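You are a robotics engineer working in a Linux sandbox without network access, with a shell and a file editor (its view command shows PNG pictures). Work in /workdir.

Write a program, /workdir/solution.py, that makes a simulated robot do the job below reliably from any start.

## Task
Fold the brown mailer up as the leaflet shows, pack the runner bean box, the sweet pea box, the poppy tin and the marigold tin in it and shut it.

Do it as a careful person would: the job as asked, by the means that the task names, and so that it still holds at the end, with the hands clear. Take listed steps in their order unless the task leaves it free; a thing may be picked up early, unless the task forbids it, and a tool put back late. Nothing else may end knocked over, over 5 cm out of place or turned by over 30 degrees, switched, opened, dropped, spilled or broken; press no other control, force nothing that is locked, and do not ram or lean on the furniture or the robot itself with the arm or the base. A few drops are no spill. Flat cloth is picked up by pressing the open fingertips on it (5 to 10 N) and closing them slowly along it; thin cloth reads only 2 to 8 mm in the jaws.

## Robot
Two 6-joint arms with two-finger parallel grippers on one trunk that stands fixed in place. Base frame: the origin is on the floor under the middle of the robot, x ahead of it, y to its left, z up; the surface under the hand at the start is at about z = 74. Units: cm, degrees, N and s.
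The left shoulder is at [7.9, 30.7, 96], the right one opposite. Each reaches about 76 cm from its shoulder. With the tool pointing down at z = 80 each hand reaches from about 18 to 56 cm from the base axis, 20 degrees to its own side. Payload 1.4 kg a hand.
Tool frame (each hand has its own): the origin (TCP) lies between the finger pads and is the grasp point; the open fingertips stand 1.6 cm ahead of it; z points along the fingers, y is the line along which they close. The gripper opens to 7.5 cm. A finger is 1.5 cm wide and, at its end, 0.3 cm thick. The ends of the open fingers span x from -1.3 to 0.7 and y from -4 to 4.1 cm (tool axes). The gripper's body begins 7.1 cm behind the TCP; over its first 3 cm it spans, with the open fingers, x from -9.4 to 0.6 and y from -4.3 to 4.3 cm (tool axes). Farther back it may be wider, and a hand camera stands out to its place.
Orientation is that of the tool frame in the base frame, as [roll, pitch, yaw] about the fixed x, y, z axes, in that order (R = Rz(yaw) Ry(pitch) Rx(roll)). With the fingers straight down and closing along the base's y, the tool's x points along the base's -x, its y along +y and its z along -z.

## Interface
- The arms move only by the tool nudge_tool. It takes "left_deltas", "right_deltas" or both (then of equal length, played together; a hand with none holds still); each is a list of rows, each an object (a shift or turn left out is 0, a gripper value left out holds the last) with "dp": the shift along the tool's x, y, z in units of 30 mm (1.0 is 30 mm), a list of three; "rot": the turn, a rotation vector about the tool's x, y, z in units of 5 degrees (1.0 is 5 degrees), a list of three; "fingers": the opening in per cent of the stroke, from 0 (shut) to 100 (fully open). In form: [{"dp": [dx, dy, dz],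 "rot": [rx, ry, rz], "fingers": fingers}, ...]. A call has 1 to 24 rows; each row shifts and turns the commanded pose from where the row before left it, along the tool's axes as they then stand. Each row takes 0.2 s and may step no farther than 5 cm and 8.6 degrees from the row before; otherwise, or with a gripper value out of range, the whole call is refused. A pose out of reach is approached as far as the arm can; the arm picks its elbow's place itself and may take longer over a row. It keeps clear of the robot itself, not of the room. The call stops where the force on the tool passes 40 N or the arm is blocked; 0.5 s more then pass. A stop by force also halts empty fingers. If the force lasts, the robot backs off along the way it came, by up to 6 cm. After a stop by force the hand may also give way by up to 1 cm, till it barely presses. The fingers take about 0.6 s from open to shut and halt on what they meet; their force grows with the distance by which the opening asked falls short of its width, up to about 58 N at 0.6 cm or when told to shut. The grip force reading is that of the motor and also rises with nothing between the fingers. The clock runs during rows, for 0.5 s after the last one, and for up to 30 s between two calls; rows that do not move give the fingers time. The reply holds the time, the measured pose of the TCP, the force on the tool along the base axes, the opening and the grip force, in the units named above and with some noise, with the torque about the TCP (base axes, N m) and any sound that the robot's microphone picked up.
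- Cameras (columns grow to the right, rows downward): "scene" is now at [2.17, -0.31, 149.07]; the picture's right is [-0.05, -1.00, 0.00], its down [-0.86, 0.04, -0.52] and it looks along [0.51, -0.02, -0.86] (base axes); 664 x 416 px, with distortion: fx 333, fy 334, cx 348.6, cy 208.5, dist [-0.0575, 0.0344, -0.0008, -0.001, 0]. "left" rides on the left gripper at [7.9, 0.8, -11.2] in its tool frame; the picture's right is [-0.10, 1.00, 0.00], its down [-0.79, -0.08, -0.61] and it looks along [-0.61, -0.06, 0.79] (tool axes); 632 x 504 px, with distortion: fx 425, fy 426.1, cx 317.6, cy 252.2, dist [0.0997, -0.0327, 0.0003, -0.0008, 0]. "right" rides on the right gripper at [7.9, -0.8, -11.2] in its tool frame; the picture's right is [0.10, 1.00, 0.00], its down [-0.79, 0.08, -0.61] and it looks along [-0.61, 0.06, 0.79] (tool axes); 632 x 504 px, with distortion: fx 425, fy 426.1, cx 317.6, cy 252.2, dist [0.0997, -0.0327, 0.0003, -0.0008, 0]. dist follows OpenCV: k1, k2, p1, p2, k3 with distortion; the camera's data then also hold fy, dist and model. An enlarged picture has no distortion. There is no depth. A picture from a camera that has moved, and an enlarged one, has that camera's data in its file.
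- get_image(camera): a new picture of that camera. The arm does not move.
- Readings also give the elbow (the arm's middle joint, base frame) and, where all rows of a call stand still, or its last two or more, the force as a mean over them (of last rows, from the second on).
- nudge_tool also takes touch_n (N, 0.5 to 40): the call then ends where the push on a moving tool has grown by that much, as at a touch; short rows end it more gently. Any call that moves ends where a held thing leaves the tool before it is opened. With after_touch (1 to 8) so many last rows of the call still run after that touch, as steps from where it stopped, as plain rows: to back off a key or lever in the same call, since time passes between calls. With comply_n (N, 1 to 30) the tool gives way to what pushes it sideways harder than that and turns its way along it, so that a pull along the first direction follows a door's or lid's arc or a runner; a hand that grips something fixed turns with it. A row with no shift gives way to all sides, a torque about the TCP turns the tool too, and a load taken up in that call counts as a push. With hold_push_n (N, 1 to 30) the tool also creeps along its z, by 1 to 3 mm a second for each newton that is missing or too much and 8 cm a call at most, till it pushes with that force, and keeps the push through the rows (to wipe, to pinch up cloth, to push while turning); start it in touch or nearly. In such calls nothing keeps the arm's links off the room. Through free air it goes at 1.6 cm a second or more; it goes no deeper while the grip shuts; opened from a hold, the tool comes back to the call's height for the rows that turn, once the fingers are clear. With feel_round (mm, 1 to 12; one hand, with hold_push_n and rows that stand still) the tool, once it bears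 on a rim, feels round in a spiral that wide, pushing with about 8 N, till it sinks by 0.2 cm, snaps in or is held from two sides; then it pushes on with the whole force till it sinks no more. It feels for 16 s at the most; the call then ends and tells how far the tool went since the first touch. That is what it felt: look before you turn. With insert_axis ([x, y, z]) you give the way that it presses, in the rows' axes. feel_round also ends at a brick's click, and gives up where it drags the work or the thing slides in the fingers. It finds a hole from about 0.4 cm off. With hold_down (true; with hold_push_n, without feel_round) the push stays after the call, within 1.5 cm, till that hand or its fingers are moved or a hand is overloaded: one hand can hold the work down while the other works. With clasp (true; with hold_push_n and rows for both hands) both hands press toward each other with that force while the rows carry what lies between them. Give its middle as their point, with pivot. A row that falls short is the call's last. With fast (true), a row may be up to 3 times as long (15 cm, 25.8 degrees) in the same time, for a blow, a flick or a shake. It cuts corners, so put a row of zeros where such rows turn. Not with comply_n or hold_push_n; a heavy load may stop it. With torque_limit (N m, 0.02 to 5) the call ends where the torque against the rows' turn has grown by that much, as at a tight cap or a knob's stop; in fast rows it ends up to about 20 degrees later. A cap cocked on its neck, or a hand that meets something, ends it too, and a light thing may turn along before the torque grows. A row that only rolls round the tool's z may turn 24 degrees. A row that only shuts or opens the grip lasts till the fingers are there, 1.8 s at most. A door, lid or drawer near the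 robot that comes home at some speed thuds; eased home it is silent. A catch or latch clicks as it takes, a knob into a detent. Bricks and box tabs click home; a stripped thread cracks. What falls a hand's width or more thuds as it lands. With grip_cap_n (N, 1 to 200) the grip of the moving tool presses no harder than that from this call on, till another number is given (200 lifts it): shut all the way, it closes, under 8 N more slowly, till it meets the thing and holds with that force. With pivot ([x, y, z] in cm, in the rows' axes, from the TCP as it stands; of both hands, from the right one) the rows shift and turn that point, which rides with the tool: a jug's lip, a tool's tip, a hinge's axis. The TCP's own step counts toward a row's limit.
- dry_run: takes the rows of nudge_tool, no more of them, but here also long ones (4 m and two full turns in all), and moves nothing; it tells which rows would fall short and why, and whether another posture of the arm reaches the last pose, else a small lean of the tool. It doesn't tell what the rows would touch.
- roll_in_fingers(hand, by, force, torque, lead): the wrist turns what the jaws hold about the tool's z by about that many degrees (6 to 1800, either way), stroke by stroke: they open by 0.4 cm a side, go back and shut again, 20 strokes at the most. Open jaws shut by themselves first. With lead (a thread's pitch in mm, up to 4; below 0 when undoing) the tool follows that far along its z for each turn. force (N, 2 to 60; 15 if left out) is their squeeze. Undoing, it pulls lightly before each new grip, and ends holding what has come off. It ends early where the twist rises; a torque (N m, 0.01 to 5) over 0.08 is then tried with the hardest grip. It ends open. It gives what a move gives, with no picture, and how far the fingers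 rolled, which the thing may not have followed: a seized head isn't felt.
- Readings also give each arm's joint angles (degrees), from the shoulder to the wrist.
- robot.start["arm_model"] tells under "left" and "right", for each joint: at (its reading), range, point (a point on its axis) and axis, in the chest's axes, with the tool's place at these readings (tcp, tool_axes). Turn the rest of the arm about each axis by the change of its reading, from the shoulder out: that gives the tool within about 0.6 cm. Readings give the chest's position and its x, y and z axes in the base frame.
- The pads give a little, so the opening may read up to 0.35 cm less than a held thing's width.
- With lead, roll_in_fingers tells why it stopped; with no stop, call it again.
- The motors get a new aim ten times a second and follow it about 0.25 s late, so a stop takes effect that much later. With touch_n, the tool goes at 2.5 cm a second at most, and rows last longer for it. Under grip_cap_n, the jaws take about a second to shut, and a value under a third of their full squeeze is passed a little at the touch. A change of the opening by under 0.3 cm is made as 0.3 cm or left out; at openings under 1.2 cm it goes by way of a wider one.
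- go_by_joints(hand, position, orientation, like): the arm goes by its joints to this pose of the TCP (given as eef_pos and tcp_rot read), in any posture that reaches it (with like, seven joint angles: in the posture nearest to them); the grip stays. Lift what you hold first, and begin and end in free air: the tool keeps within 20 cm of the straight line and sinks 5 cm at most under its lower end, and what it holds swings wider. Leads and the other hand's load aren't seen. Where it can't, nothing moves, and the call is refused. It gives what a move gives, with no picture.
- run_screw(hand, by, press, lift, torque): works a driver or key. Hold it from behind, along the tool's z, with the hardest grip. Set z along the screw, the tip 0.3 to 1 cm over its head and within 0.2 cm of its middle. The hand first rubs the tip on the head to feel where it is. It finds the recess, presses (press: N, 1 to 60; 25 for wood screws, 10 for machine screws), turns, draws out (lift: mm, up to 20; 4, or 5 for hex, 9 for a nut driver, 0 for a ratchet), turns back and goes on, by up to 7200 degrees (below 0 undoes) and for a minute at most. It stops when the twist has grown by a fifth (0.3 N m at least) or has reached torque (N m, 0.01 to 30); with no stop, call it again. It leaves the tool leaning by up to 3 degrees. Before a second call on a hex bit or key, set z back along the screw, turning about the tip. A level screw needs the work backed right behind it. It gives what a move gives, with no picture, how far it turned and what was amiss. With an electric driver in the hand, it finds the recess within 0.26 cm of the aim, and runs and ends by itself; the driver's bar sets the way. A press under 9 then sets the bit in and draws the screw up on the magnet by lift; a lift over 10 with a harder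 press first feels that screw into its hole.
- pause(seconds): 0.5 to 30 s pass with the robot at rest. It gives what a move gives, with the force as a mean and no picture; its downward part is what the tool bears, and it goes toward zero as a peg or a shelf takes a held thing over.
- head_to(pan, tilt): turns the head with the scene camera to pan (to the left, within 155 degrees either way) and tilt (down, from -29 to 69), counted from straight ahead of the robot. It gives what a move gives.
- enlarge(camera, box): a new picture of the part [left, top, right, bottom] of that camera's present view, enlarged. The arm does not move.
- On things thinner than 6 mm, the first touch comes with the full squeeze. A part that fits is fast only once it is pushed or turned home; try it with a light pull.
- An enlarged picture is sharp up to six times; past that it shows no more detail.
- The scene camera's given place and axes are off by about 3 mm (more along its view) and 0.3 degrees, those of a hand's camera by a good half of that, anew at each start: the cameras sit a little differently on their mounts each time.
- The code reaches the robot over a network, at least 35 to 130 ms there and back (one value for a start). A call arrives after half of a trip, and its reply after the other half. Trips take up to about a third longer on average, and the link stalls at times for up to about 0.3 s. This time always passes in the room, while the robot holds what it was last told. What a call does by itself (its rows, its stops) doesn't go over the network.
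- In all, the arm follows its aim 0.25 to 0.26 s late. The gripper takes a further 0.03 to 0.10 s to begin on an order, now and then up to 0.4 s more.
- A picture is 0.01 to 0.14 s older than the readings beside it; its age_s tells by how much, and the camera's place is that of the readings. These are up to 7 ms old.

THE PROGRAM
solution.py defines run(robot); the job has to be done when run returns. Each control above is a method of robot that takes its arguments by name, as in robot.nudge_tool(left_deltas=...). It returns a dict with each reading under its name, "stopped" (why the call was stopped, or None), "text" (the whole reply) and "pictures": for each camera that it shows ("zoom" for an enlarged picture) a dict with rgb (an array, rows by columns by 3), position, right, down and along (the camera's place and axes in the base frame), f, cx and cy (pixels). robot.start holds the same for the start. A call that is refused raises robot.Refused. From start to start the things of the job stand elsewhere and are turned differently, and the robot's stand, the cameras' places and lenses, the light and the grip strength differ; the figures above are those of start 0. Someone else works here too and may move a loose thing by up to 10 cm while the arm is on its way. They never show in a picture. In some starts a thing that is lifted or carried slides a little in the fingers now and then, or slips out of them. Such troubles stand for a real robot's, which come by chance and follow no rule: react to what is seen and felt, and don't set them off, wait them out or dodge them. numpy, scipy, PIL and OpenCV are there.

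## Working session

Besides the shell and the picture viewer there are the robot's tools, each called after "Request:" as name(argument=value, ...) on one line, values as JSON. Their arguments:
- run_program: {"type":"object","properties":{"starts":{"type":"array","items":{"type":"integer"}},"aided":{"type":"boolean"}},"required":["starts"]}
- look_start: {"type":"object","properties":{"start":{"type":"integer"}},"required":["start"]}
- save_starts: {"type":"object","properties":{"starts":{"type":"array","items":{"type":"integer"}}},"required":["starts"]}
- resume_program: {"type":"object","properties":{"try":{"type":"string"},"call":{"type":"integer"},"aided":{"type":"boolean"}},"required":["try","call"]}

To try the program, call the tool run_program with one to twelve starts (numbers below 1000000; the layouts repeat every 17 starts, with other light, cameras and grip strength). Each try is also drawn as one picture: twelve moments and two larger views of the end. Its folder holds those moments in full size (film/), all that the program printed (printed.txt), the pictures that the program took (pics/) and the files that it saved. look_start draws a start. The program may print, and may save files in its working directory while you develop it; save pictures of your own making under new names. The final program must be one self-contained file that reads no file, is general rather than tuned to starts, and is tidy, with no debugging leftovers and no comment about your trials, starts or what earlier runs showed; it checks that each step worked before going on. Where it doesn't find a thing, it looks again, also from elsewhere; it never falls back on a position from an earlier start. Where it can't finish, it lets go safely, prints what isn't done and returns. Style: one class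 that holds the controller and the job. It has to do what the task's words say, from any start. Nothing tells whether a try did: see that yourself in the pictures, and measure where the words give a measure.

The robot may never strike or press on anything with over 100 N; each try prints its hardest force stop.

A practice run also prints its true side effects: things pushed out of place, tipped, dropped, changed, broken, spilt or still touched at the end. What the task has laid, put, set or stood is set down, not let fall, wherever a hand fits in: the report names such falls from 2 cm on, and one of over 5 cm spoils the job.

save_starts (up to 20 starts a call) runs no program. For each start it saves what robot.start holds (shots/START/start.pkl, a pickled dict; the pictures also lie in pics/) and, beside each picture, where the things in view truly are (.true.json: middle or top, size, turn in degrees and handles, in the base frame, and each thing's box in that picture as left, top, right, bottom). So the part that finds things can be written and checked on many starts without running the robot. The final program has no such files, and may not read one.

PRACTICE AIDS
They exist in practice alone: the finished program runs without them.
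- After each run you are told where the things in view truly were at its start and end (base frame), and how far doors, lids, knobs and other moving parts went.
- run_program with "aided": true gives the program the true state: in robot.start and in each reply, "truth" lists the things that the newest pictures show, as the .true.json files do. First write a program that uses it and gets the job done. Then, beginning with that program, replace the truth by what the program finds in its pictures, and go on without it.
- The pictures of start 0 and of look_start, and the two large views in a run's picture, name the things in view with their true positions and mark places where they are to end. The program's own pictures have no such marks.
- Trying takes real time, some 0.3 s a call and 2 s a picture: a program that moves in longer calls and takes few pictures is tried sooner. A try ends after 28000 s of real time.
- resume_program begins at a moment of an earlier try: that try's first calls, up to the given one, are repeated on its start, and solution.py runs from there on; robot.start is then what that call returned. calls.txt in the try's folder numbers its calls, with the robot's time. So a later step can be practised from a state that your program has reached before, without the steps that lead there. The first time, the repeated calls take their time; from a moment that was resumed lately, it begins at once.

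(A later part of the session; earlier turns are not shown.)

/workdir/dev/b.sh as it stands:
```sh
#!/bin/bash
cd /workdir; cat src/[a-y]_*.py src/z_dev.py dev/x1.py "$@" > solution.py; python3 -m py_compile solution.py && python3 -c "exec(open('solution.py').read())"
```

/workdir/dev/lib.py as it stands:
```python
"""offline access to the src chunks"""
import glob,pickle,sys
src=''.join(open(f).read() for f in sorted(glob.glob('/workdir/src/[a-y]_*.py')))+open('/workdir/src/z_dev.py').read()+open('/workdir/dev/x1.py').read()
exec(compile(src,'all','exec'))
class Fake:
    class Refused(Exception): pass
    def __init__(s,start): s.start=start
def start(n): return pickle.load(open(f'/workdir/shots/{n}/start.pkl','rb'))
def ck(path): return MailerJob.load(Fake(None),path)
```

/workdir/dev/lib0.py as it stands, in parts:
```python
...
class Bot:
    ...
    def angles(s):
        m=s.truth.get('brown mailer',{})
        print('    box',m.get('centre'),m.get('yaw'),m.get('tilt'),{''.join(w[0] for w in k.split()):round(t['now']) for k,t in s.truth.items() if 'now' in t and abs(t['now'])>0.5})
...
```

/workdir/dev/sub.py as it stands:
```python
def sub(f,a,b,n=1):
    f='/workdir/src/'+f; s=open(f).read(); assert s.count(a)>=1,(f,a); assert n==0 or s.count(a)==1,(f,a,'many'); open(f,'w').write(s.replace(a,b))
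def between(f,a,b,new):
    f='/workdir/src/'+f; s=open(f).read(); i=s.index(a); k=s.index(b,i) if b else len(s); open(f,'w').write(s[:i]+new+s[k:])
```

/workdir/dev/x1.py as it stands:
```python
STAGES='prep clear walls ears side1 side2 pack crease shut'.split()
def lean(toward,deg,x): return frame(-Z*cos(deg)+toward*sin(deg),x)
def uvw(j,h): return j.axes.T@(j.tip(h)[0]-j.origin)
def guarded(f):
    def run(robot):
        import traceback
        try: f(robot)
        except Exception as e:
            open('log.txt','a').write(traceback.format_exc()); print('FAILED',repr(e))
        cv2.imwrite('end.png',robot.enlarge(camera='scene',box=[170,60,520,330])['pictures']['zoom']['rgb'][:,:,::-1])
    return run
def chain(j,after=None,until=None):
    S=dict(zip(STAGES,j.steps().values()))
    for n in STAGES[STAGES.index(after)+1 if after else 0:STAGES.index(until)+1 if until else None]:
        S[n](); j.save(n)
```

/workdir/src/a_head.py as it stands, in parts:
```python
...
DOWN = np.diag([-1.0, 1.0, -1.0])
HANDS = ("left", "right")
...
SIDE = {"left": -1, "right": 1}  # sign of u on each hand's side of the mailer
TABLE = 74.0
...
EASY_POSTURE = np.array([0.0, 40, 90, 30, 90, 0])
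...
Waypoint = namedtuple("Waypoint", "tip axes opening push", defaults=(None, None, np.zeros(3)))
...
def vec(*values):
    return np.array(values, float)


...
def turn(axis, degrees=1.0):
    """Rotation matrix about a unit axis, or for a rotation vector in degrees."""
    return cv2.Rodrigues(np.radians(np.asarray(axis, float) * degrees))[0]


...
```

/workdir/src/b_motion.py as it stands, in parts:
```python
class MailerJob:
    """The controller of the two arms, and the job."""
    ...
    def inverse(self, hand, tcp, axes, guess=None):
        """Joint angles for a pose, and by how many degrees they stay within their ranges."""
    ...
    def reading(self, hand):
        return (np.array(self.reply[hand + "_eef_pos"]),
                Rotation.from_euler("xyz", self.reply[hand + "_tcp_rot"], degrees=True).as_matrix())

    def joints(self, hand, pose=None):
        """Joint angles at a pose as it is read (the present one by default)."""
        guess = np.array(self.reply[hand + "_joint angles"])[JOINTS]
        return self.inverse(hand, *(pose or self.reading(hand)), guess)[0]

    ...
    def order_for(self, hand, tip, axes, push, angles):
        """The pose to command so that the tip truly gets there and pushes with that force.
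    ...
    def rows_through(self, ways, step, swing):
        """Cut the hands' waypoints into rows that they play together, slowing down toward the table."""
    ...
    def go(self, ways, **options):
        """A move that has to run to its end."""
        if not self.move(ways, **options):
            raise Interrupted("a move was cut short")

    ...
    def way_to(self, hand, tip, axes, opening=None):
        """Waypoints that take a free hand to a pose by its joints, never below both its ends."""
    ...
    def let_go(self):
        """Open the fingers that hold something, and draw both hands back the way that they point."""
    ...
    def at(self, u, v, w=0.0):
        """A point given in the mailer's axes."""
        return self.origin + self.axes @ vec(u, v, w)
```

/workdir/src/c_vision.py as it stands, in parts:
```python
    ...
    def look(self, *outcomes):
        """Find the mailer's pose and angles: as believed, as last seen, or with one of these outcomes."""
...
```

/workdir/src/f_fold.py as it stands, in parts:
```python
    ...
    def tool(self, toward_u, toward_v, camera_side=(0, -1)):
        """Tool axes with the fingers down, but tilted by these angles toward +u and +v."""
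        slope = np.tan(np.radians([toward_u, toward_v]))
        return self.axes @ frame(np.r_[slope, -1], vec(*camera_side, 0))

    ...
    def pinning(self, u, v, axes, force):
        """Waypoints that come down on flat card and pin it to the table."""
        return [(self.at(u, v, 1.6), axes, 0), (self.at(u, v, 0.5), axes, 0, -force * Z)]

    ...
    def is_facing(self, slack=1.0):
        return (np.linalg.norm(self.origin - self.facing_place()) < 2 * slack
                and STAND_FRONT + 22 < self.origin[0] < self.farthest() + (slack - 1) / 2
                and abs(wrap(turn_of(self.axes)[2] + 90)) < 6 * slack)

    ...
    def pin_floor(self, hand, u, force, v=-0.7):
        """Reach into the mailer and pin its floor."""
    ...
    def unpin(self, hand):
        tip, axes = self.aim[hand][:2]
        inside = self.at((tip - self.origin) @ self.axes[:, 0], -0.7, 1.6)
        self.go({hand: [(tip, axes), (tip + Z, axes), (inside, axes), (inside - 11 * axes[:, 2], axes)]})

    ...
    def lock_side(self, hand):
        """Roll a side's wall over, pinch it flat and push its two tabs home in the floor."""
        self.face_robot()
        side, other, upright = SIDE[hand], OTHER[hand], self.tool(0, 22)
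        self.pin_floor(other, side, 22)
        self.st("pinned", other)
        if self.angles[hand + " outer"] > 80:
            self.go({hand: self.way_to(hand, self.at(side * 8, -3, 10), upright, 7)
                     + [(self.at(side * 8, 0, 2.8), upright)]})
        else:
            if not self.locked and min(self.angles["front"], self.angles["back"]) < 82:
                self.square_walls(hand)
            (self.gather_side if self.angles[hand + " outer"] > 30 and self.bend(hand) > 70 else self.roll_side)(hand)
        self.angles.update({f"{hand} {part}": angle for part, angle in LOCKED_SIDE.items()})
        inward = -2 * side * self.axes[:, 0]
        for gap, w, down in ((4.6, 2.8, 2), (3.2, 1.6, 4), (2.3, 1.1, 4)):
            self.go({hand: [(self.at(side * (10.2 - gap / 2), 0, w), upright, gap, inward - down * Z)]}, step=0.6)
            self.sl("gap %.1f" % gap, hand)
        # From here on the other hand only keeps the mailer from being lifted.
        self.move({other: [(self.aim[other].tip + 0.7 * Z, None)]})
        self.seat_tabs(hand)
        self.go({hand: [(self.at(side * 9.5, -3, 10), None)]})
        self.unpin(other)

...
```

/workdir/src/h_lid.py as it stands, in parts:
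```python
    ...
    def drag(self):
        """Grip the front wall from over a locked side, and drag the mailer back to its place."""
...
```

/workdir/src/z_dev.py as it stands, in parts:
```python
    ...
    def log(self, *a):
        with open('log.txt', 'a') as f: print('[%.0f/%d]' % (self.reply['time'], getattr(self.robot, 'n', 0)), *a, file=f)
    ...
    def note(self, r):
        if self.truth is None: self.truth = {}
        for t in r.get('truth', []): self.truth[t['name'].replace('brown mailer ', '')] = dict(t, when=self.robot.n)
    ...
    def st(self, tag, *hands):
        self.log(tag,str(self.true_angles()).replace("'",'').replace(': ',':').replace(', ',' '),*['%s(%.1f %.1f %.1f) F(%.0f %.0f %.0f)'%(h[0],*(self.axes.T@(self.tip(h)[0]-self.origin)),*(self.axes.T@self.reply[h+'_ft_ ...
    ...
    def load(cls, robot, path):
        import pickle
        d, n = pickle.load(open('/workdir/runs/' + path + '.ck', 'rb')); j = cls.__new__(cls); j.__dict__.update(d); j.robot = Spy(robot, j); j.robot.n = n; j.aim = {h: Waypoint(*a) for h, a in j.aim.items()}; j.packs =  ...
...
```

Request:
resume_program(try="135_start350", call=225, aided=true)

```text
start 350: the program ran to its end; ended at 682 s after 44 calls; force stops 0; side effects: none; picture: runs/139_start350/film.png
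truly, at the start (base frame, cm): brown mailer middle [45.4, 3.2, 74.1], turned 100.0 degrees; runner bean box middle [41.2, 34.9, 75.0], turned 108.0 degrees; brown mailer inside top [45.0, 3.1, 74.3], turned 100.0 degrees; sweet pea box middle [55.4, 42.5, 74.9], turned -108.0 degrees; poppy tin middle [33.5, -25.6, 74.8], turned -87.0 degrees; marigold tin middle [54.7, -25.0, 74.8], turned 164.0 degrees; brown mailer left lid wing middle [30.5, -10.6, 74.1], turned to 0.0 degrees (shut 90.0, open 0.0); brown mailer lid middle [28.7, 0.3, 74.1], turned to -0.0 degrees (shut 90.0, open 0.0); brown mailer tuck flap middle [20.8, -1.0, 74.1], turned to -0.0 degrees (shut 90.0, open 0.0); brown mailer left back ear middle [39.1, -10.3, 74.1], turned to 0.0 degrees (shut 90.0, open 0.0); brown mailer back wall middle [36.9, 1.7, 74.1], turned to -0.0 degrees (shut 90.0, open 0.0); brown mailer right lid wing middle [26.7, 11.2, 74.1], turned to 0.0 degrees (shut 90.0, open 0.0); brown mailer right back ear middle [35.0, 13.8, 74.1], turned to 0.0 degrees (shut 90.0, open 0.0); brown mailer right inner wall middle [42.1, 22.3, 74.1], turned to 0.0 degrees (shut 90.0, open 0.0); brown mailer left outer wall middle [47.6, -9.6, 74.1], turned to -0.0 degrees (shut 90.0, open 0.0); brown mailer right wall top middle [42.6, 19.2, 74.1], turned to 0.0 degrees (shut 90.0, open 0.0)
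truly, at the end (base frame, cm): brown mailer middle [40.0, 3.0, 74.1], turned -95.0 degrees; runner bean box middle [39.5, 46.1, 75.0], turned -155.0 degrees; brown mailer inside top [40.4, 3.0, 74.3], turned -95.0 degrees; sweet pea box middle [55.4, 42.5, 74.9], turned -108.0 degrees; poppy tin middle [37.3, -43.4, 74.8], turned 157.0 degrees; marigold tin middle [51.3, -43.7, 74.8], turned 162.0 degrees; brown mailer left wall top middle [40.9, 12.8, 80.0], turned to 83.2 degrees (shut 90.0, open 0.0); brown mailer left lid wing middle [46.9, 13.5, 85.5], turned to 1.0 degrees (shut 90.0, open 0.0); brown mailer left outer wall middle [40.9, 13.1, 77.1], turned to 89.5 degrees (shut 90.0, open 0.0); brown mailer left inner wall middle [40.8, 12.4, 77.2], turned to 96.1 degrees (shut 90.0, open 0.0); brown mailer right lid wing middle [44.9, -8.5, 85.5], turned to 0.3 degrees (shut 90.0, open 0.0); brown mailer left back ear middle [44.1, 12.5, 76.9], turned to 89.5 degrees (shut 90.0, open 0.0); brown mailer right wall top middle [39.1, -6.7, 80.0], turned to 82.6 degrees (shut 90.0, open 0.0); brown mailer right outer wall middle [39.1, -7.0, 77.1], turned to 89.6 degrees (shut 90.0, open 0.0)
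truly, parts that move: brown mailer left lid wing turns from 90 (shut) to 0 (open) degrees: 0 at the start, 0 to 1.1 on the way, 1 at the end; brown mailer lid turns from 90 (shut) to 0 (open) degrees: -0 at the start, -2.4 to 0.3 on the way, -1.3 at the end; brown mailer tuck flap turns from 90 (shut) to 0 (open) degrees: -0 at the start, -0 to 1.1 on the way, 0.4 at the end; brown mailer left back ear turns from 90 (shut) to 0 (open) degrees: 0 at the start, 0 to 95.5 on the way, 89.5 at the end; brown mailer back wall turns from 90 (shut) to 0 (open) degrees: -0 at the start, -0 to 89.3 on the way, 89.3 at the end; brown mailer right lid wing turns from 90 (shut) to 0 (open) degrees: 0 at the start, 0 to 0.3 on the way, 0.3 at the end; brown mailer right back ear turns from 90 (shut) to 0 (open) degrees: 0 at the start, 0 to 0 on the way, 0 at the end; brown mailer right inner wall turns from 90 (shut) to 0 (open) degrees: 0 at the start, 0 to 96.7 on the way, 96.6 at the end
Looking again: a move was cut short.
```

```bash
cd /workdir; head -24 runs/139_start350/log.txt | cut -c1-170; grep -h "over {" runs/1[0-3]*/log.txt | grep -v "^.*front over\|back over" | python3 -c "
import sys,re
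R=[]
for l in sys.stdin:
    m=re.search(r'\] over \{(.*?)\} (\w)\(',l)
    if not m: continue
    A=dict((k,int(v)) for k,v in (x.split(':') for x in m[1].split())); h=m[2]
    R.append((A.get(h+'wt',0),A.get(h+'iw',0)))
print(sorted(R))"
```

```text
[585/232] left lag [ 0.17 -0.34 -0.04] [-0.4 -0.1  0.2]
[585/232] right lag [ 0.18 -0.22 -0.07] [-0.3 -0.1 -0.1]
[585/233] LOOK9 41.1 3.0/-93 front:89 back:90 lfe:106 lbe:97 mis 0.000 | err 0.1 0.4/0 
[595/235] !! ['stopped in row 6 (right hand): the arm was blocked (hand on something outside); the commanded pose is now the ']
[595/235] INTERRUPTED a move was cut short
[603/240] LOOK10 40.4 2.7/-94 front:89 back:90 lfe:106 lbe:95 mis 0.000 | err 0.1 0.3/0 
[615/242] pinned {lfe:103 lbe:95} r(0.1 -2.4 -0.6) F(2 -2 23) box -0.1 -0.3 0.1/-0
[624/246] lift 8 lag 0.44 {liw:49 lwt:17 low:4 lfe:103 lbe:95} l(-16.6 -0.5 4.8) F(-2 0 2) box -0.1 -0.3 0.1/-0
[628/248] ramp {liw:22 lwt:4 lfe:103 lbe:95} l(-23.8 0.1 0.9) F(-1 0 0) box -0.1 -0.3 0.1/-0
[634/250] up {liw:34 lwt:10 low:91 lfe:103 lbe:95} l(-11.1 -0.2 7.3) F(-1 -0 -1) box -0.1 -0.3 0.1/-0
[636/251] over {liw:58 lwt:70 low:90 lfe:103 lbe:95} l(-10.0 -0.5 3.5) F(-0 -1 3) box -0.1 -0.3 0.1/-0
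[638/252] gap 4.6 gap 4.62 grip 1 o90.5 t78.1 i55.9 f88 b88 (-7.7 -0.4 2.9) Fz 3 
[639/253] gap 3.2 gap 3.04 grip 2 o90.5 t96.9 i59.0 f88 b88 (-8.5 -0.5 1.5) Fz 4 
[640/254] !! ['stopped in row 2 (left hand): the held thing left the tool; the commanded pose is now the measured one']
[642/255] gap 2.3 gap 2.18 grip 4 o89.0 t83.2 i83.1 f88 b88 (-8.8 -0.4 1.4) Fz 5 
[645/257] !! ['stopped in row 4 (left hand): the held thing left the tool; the commanded pose is now the measured one']
[649/260] pinched gap 0.92 grip 6 o89.9 t72.5 i107.7 f88 b88 (-9.8 -0.3 1.7) Fz -0 
[650/261]   down 9 gap 0.92 grip 7 o90.0 t74.5 i105.7 f88 b88 (-9.7 -1.0 1.4) Fz 6 
[651/262]   down 14 gap 0.92 grip 7 o89.7 t80.1 i100.3 f88 b88 (-9.8 -1.2 1.1) Fz 10 
[652/263]   down 19 gap 0.92 grip 8 o89.9 t80.4 i100.0 f89 b89 (-9.8 -1.6 0.4) Fz 13 CLICKCLICK
[664/270] LOOK11 40.4 2.9/-95 front:89 back:90 lfe:90 lbe:90 lo:90 lt:86 li:94 mis 0.000 | err 0.2 0.4/0 li:99 lt:80
[676/272] pressed gap 0.00 grip 41 o89.5 t83.2 i96.1 f89 b89 (-9.7 0.2 6.3) Fz 1 CLICKCLICK
[680/275] LOOK12 40.4 2.9/-95 front:89 back:90 mis 0.000 | err 0.1 0.4/0 
[(29, 102), (70, 58), (74, 45), (75, 41), (75, 43), (75, 47), (77, 39), (77, 42), (79, 39), (79, 42), (80, 39), (80, 41), (81, 38), (81, 39), (82, 41), (82, 42), (82, 44), (83, 36), (83, 38), (83, 41), (83, 43), (84, 32), (84, 34), (84, 39), (85, 35), (85, 37), (85, 38), (86, 28), (86, 31), (86, 32), (86, 39), (86, 40), (86, 44), (88, 37), (89, 30), (92, 29), (92, 32), (92, 32), (92, 33), (92, 36), (93, 30), (94, 30), (95, 29), (95, 30), (97, 28), (97, 28), (97, 29), (97, 33)]
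```

```bash
cd /workdir; grep -n "stopped\|stops so far\|'left'" runs/139_start350/stops.txt | head -4 | cut -c1-520; sed -n '11,18p' runs/139_start350/stops.txt; sed -n '226,232p' runs/139_start350/calls.txt; cat > /tmp/t6.py <<'EOF'
exec(open('/workdir/dev/lib.py').read())
import os; os.chdir('/tmp')
j=ck('136_start350/side1'); j.log=lambda *a:None
j.origin=vec(41.1,3.0,TABLE); j.axes=turn(Z,-93); j.angles.update({'left front ear':106,'left back ear':97})
for h in HANDS:
    place=vec(26,-46*SIDE[h],96); j.aim[h]=Waypoint(place,DOWN,0); j.command[h]=j.order_for(h,place,DOWN,np.zeros(3),EASY_POSTURE)[0]
h='right'; u=-1; axes=j.tool(-30*SIDE[h],27); inside=j.at(u,-0.7,1.6)
rows=j.rows_through({h:j.way_to(h,inside-10*axes[:,2],axes,0)+[(inside,axes)]+j.pinning(u,-0.7,axes,22)},4,8)[h]
ang=j.joints(h,j.command[h]); print(len(rows))
for k,r in enumerate(rows):
    o,ang=j.order_for(h,r.tip,r.axes,r.push,ang)
    if k>12: print(k+1,(j.axes.T@(r.tip-j.origin)).round(1),r.push[2].round(),o[0].round(1),j.inverse(h,*o,ang)[0].round(0))
EOF
python3 /tmp/t6.py
```

```text
23:stops so far: 1
24:stopped in row 6 (right hand): the arm was blocked (hand on something outside); the commanded pose is now the measured one
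25:{'left': (array([26., 46., 96.]), array([ 0.,  0., -1.]), array([0., 0., 0.])), 'right': (array([40.45,  4.  , 74.5 ]), array([ 0.43,  0.44, -0.79]), array([  0.,   0., -22.]))}
48:stops so far: 1
right_eef_pos: [38.18, 5.08, 78.06]
right_tcp_rot: [141.1, 20.9, 160.0]
right_ft_force: [0.2, -0.8, 2.7]
right_moment: [-0.06, -0.05, 0.04]
right_finger_gap: 0.0
right_gripper_force: 40.7
right_joint angles: [42.1, 36.4, 0.0, 120.3, -20.0, 87.3, 55.8]
right_elbow: [19.08, -18.2, 117.3]
226 585.1 s enlarge
227 592.5 s nudge_tool
228 594.8 s nudge_tool
229 597.4 s nudge_tool
230 601.7 s nudge_tool
231 602.5 s go_by_joints
232 603.3 s go_by_joints
30
14 [12.5  0.2 10.3] 0.0 [39.1 -8.6 87. ] [ 28.  10. 127.   7.  89.  40.]
15 [ 9.4 -1.1 10. ] 0.0 [37.8 -5.3 86.8] [ 33.  11. 128.   2.  89.  45.]
16 [ 6.4 -2.8  9.7] 0.0 [36.1 -2.2 86.6] [ 37.  11. 130.  -2.  89.  50.]
17 [ 3.6 -4.7  9.5] 0.0 [34.2  0.7 86.5] [ 42.  12. 131.  -6.  88.  55.]
18 [ 2.  -3.4  6.9] 0.0 [35.6  2.2 83.9] [ 42.  20. 128. -11.  89.  56.]
19 [ 0.5 -2.   4.2] 0.0 [37.   3.7 81.3] [ 42.  28. 124. -15.  89.  56.]
20 [-0.5 -1.2  2.5] 0.0 [37.9  4.7 79.6] [ 43.  33. 121. -17.  89.  56.]
21 [-1.  -0.7  1.6] 0.0 [38.4  5.2 78.6] [ 43.  35. 120. -18.  89.  56.]
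22 [-1.  -0.7  1.6] 0.0 [38.4  5.2 78.6] [ 43.  35. 120. -18.  89.  56.]
23 [-1.  -0.7  1.5] -3.0 [37.3  4.  76.7] [ 43.  37. 120. -16.  89.  55.]
24 [-1.  -0.7  1.3] -6.0 [36.2  2.7 74.9] [ 43.  38. 121. -14.  90.  55.]
25 [-1.  -0.7  1.2] -8.0 [35.   1.4 73.2] [ 43.  39. 122. -12.  90.  54.]
26 [-1.  -0.7  1. ] -11.0 [33.7  0.  71.7] [ 43.  41. 123. -10.  91.  54.]
27 [-1.  -0.7  0.9] -14.0 [32.4 -1.4 70.3] [ 43.  42. 123.  -8.  91.  54.]
28 [-1.  -0.7  0.8] -16.0 [31.  -2.9 69. ] [ 43.  43. 124.  -6.  92.  53.]
29 [-1.  -0.7  0.6] -19.0 [29.6 -4.4 67.8] [ 43.  45. 125.  -4.  92.  53.]
30 [-1.  -0.7  0.5] -22.0 [28.2 -5.9 66.8] [ 43.  46. 125.  -2.  93.  52.]
```

```bash
cd /workdir; for r in 134_start345 135_start363 129_start326; do echo $r; awk '{t=$4; sub("nudge_tool","n",t); sub("enlarge","E",t); sub("go_by_joints","J",t); sub("get_image","I",t); sub("pause","P",t); if(t!="n") printf " %s%s@%d", t,$1,$2}' runs/$r/calls.txt | sed 's/.*I5[0-9]@[0-9]*//' ; echo; done; grep -h "pinned" runs/1[0-3]*/log.txt | grep -o "[lr](.*F([^)]*)" | awk '{print $NF}' | tr -d ')' | sort -n | uniq -c | tr '\n' ' '
```

```text
134_start345
 E66@81 E67@82 E68@82 E69@82 I71@86 J80@103 J81@104 E82@104 E83@104 E84@104 E85@104 I87@107 E97@125 E98@125 E99@125 I107@146 E108@147 I115@165 E116@166 P133@229 P134@252 E138@261 E144@285 E151@307 P157@341 P162@368 E167@377 P173@411 P178@438 E183@448 J221@525 J222@526 E223@526 E228@546 J233@563 J234@564 E235@564 J263@624 J264@625 E265@625 E270@643 E271@644 E272@644 E273@644 E274@644 I276@647 E287@671 E288@672 E289@672 E290@672 E291@672 I293@676 E305@702 E306@703 E307@703 E308@703 I310@707 E322@733 E323@734 E324@734 I326@737 E339@764 E340@764 P347@794 P351@818 E356@828 P363@860 P367@884 E372@896 P379@929 E384@941 P398@967 E402@977
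135_start363
 E66@83 E67@83 E68@83 E69@84 I71@89 E82@111 E83@111 E84@112 E85@112 I87@115 E97@133 E98@133 E99@134 E100@134 I102@138 E112@159 E113@159 E114@159 E115@159 I122@186 E123@186 I130@205 E131@205 P148@270 P149@292 E153@302 E159@326 E165@347 P170@380 P175@407 E180@417 P185@453 P190@480 E195@490 J220@552 J221@553 E222@553 J257@623 J258@624 E259@624 E264@645 J296@709 J297@710 E298@710 E303@729 E304@730 E305@730 E306@730 E307@731 I309@734 E322@762 E323@763 E324@763 E325@764 E326@764 I328@767 E339@792 E340@793 E341@794 E342@794 I344@797 E356@823 E357@824 E358@825 I360@828 E372@853 E373@854 P381@886 P385@910 E390@921 P397@953 P401@978 E406@990 P414@1025 E419@1038 P433@1067 E437@1077 P449@1104 E453@1114
129_start326
 E65@80 E66@80 E67@81 E68@81 I70@85 E74@90 E75@90 E76@90 E77@91 I79@94 E89@112 E90@112 E91@112 E92@112 I94@116 J103@138 J104@138 E105@139 E106@139 E107@139 E108@139 E109@139 E110@140 I112@143 E122@163 E123@163 E124@163 E125@164 J130@178 J131@179 I132@179 E133@179 I139@195 E140@195 P157@260 P158@283 E162@293 E168@316 E174@335 P179@368 P184@395 E189@405 P195@439 E204@462 P210@494 E215@504 E249@577 E254@596 J281@653 J282@654 E283@654 E288@671 E289@672 E290@673 E291@673 E292@673 I294@677 E305@700 E306@701 E307@701 E308@702 E309@702 I311@705 E323@732 E324@732 E325@733 E326@733 I328@736 J339@763 J340@764 E341@764 E342@765 E343@765 E344@765 E345@765 E346@765 E347@765 E348@766 E349@766 I351@769 E363@795 E364@796 E365@796 I367@799 E378@823 E379@824 P386@854 P390@877 E394@888 P401@920 P405@944 E410@955 P418@989 E423@1002 P437@1030 E441@1040
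      1 20       8 21       7 22      24 23      24 24      23 25      14 26       7 27 
```

```bash
cd /workdir
cat > dev/e80.py <<'EOF'
@guarded
def run(robot):
    j=MailerJob.load(robot,'136_start350/side1')
    j.reply=robot.start; j.truth={}; j.note(robot.start)
    for h in HANDS:
        place=vec(26,-46*SIDE[h],96); j.aim[h]=Waypoint(place,DOWN,0); j.command[h]=j.order_for(h,place,DOWN,np.zeros(3),EASY_POSTURE)[0]
    j.look()
    for f in (22,21,20,22,23,24,20,21,26,20,24,28):
        h='right'
        try:
            axes=j.tool(-30*SIDE[h],27); inside=j.at(-1,-0.7,1.6)
            j.go({h:j.way_to(h,inside-10*axes[:,2],axes,0)+[(inside,axes)]+j.pinning(-1,-0.7,axes,f)})
            j.st('PIN %d d %.1f dj %s'%(f,np.linalg.norm(j.command[h][0]-j.reading(h)[0]),(j.joints(h,j.command[h])-j.joints(h)).round(1)),h); j.unpin(h)
        except Interrupted:
            j.log('PIN',f,'BLOCKED'); j.let_go()
        j.look()
        if not j.is_facing(1): j.drag(); j.look()
EOF
dev/b.sh dev/e80.py
```

```text
(no output)
```

Request:
resume_program(try="135_start350", call=225, aided=true)

```text
start 350: the program ran to its end; ended at 810 s after 79 calls; force stops 0; side effects: none; picture: runs/140_start350/film.png
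truly, at the start (base frame, cm): brown mailer middle [45.4, 3.2, 74.1], turned 100.0 degrees; runner bean box middle [41.2, 34.9, 75.0], turned 108.0 degrees; brown mailer inside top [45.0, 3.1, 74.3], turned 100.0 degrees; sweet pea box middle [55.4, 42.5, 74.9], turned -108.0 degrees; poppy tin middle [33.5, -25.6, 74.8], turned -87.0 degrees; marigold tin middle [54.7, -25.0, 74.8], turned 164.0 degrees; brown mailer left lid wing middle [30.5, -10.6, 74.1], turned to 0.0 degrees (shut 90.0, open 0.0); brown mailer lid middle [28.7, 0.3, 74.1], turned to -0.0 degrees (shut 90.0, open 0.0); brown mailer tuck flap middle [20.8, -1.0, 74.1], turned to -0.0 degrees (shut 90.0, open 0.0); brown mailer left back ear middle [39.1, -10.3, 74.1], turned to 0.0 degrees (shut 90.0, open 0.0); brown mailer back wall middle [36.9, 1.7, 74.1], turned to -0.0 degrees (shut 90.0, open 0.0); brown mailer right lid wing middle [26.7, 11.2, 74.1], turned to 0.0 degrees (shut 90.0, open 0.0); brown mailer right back ear middle [35.0, 13.8, 74.1], turned to 0.0 degrees (shut 90.0, open 0.0); brown mailer right inner wall middle [42.1, 22.3, 74.1], turned to 0.0 degrees (shut 90.0, open 0.0); brown mailer left outer wall middle [47.6, -9.6, 74.1], turned to -0.0 degrees (shut 90.0, open 0.0); brown mailer right wall top middle [42.6, 19.2, 74.1], turned to 0.0 degrees (shut 90.0, open 0.0)
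truly, at the end (base frame, cm): brown mailer middle [38.0, 3.2, 74.1], turned -94.0 degrees; runner bean box middle [39.5, 46.1, 75.0], turned -155.0 degrees; brown mailer inside top [38.4, 3.1, 74.3], turned -94.0 degrees; sweet pea box middle [55.4, 42.5, 74.9], turned -108.0 degrees; poppy tin middle [37.3, -43.4, 74.8], turned 157.0 degrees; marigold tin middle [51.3, -43.7, 74.8], turned 162.0 degrees; brown mailer left inner wall middle [39.3, 22.5, 74.2], turned to 0.0 degrees (shut 90.0, open 0.0); brown mailer left wall top middle [39.1, 19.4, 74.2], turned to -0.0 degrees (shut 90.0, open 0.0); brown mailer left lid wing middle [44.6, 13.8, 85.5], turned to 1.0 degrees (shut 90.0, open 0.0); brown mailer left outer wall middle [38.9, 16.1, 74.2], turned to 0.0 degrees (shut 90.0, open 0.0); brown mailer left front ear middle [35.3, 12.5, 77.0], turned to 103.0 degrees (shut 90.0, open 0.0); brown mailer left back ear middle [41.9, 12.4, 77.0], turned to 95.4 degrees (shut 90.0, open 0.0); brown mailer right lid wing middle [43.1, -8.3, 85.5], turned to 0.3 degrees (shut 90.0, open 0.0); brown mailer right wall top middle [37.3, -6.6, 80.0], turned to 82.6 degrees (shut 90.0, open 0.0); brown mailer right outer wall middle [37.3, -6.9, 77.1], turned to 89.5 degrees (shut 90.0, open 0.0); brown mailer right inner wall middle [37.4, -6.2, 77.2], turned to 96.6 degrees (shut 90.0, open 0.0)
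truly, parts that move: brown mailer left lid wing turns from 90 (shut) to 0 (open) degrees: 0 at the start, 0 to 1.1 on the way, 1 at the end; brown mailer lid turns from 90 (shut) to 0 (open) degrees: -0 at the start, -0 to 0.3 on the way, 0 at the end; brown mailer tuck flap turns from 90 (shut) to 0 (open) degrees: -0 at the start, -0 to 1.1 on the way, 1.1 at the end; brown mailer left back ear turns from 90 (shut) to 0 (open) degrees: 0 at the start, 0 to 95.5 on the way, 95.4 at the end; brown mailer back wall turns from 90 (shut) to 0 (open) degrees: -0 at the start, -0 to 88.6 on the way, 88.6 at the end; brown mailer right lid wing turns from 90 (shut) to 0 (open) degrees: 0 at the start, 0 to 0.3 on the way, 0.3 at the end; brown mailer right back ear turns from 90 (shut) to 0 (open) degrees: 0 at the start, 0 to 0 on the way, 0 at the end; brown mailer right inner wall turns from 90 (shut) to 0 (open) degrees: 0 at the start, 0 to 96.7 on the way, 96.6 at the end
```

```bash
cd /workdir; grep "PIN\|LOOK" runs/140_start350/log.txt | sed 's/{.*}//; s/ front:.*//' | cut -c1-150
```

```text
[585/233] LOOK9 41.1 3.0/-93
[594/235] PIN 22 d 16.2 dj [ 0.3  7.8  5.1 14.6  4.9 -3.5]  r(0.3 -2.1 -0.9) F(1 -0 28) box -0.1 -0.4 0.1/-0
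[602/238] LOOK10 41.1 3.1/-93
[610/240] PIN 21 d 15.4 dj [ 0.2  7.7  4.6 14.   4.7 -3.2]  r(0.3 -2.2 -0.8) F(1 -0 24) box -0.1 -0.4 0.1/-0
[617/243] LOOK11 41.2 3.2/-93
[626/245] PIN 20 d 14.9 dj [ 0.2  7.4  4.6 13.   4.3 -3. ]  r(0.3 -2.0 -0.7) F(2 -2 24) box -0.1 -0.3 0.1/0
[633/248] LOOK12 41.3 3.3/-93
[642/250] PIN 22 d 16.2 dj [-0.   7.9  4.9 14.8  4.7 -3.4]  r(0.3 -2.3 -0.9) F(1 -0 27) box -0.1 -0.4 0.1/-0
[649/253] LOOK13 41.4 3.4/-93
[658/255] PIN 23 BLOCKED
[667/260] LOOK14 40.8 3.1/-94
[677/262] PIN 24 BLOCKED
[686/267] LOOK15 39.9 2.8/-96
[694/269] PIN 20 d 12.2 dj [-0.2  6.5  3.5 10.1  2.6 -2.7]  r(-0.0 -1.8 -0.1) F(3 -2 22) box -0.0 -0.3 0.1/-0
[702/272] LOOK16 40.0 2.9/-96
[710/274] PIN 21 d 12.6 dj [ 0.2  6.7  3.1 11.6  3.9 -2.4]  r(0.1 -2.0 -0.2) F(3 -3 24) box -0.0 -0.4 0.1/-0
[718/277] LOOK17 40.1 3.0/-96
[728/279] PIN 26 BLOCKED
[737/284] LOOK18 39.4 2.8/-97
[753/291] LOOK19 40.7 4.1/-90
[763/293] PIN 20 d 15.1 dj [-0.1  7.9  4.5 12.8  4.5 -3.2]  r(0.0 -2.1 -0.4) F(0 -0 23) box -0.1 -0.4 0.1/0
[770/296] LOOK20 40.7 4.1/-90
[780/298] PIN 24 BLOCKED
[788/303] LOOK21 39.5 3.6/-92
[799/305] PIN 28 BLOCKED
[808/310] LOOK22 38.4 3.1/-94
```

```bash
cd /workdir; python3 - <<'EOF'
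exec(open('/workdir/dev/sub.py').read())
sub('f_fold.py','self.pin_floor(other, side, 22)','self.pin_floor(other, side, 20)')
EOF
cp -r src bak/src_141; python3 dev/final.py; cp solution.py bak/final_141.py; diff bak/final_134.py solution.py
```

```text
unused globals/methods ['run']
unused attrs set() unknown attrs set()
1975 lines; long: []
1363,1364c1363,1367
<     def lift_edge(self, hand, edge, angles, shove):
<         """Swing flat card up by the friction of a pad on its edge; anew and harder if it slips off."""
---
>     def lift_edge(self, hand, edge, angles, shove, leeway):
>         """Swing flat card up by the friction of a pad on its edge; anew and harder if it slips off.
> 
>         It has slipped if the hand gives in to more than the leeway's share of its own push.
>         """
1370c1373
<             if self.lag(hand) @ give < 0.55 * give @ give:
---
>             if self.lag(hand) @ give < leeway * give @ give:
1404c1407
<             self.lift_edge(fore, edge, (3, 8, 16, 26, 35), 12)
---
>             self.lift_edge(fore, edge, (3, 8, 16, 26, 35), 12, 0.55)
1591,1594c1594,1601
<         self.go({hand: self.way_to(hand, *edge(50, 4)[:3])})
<         self.lift_edge(hand, edge, (5, 12, 25, 40, 54, 66), 8)
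<         self.go({hand: [(self.at(side * 25, 0, 6), None), (self.at(side * 25, 0, 6), self.tool(-54 * side, 10), 0),
<                         (self.at(side * 23.6, 0, 0.75), None)]})
---
>         beyond = Waypoint(self.at(side * 25, 0, 6), self.tool(-54 * side, 10), 0)
>         if self.bend(hand) < 18:
>             self.go({hand: self.way_to(hand, *edge(50, 4)[:3])})
>             self.lift_edge(hand, edge, (5, 12, 25, 40, 54, 66), 8, 0.85)
>             way = [(beyond.tip, None), beyond]
>         else:
>             way = self.way_to(hand, *beyond[:3])
>         self.go({hand: way + [(self.at(side * 23.6, 0, 0.75), None)]})
1653c1660
<         self.pin_floor(other, side, 22)
---
>         self.pin_floor(other, side, 20)
```

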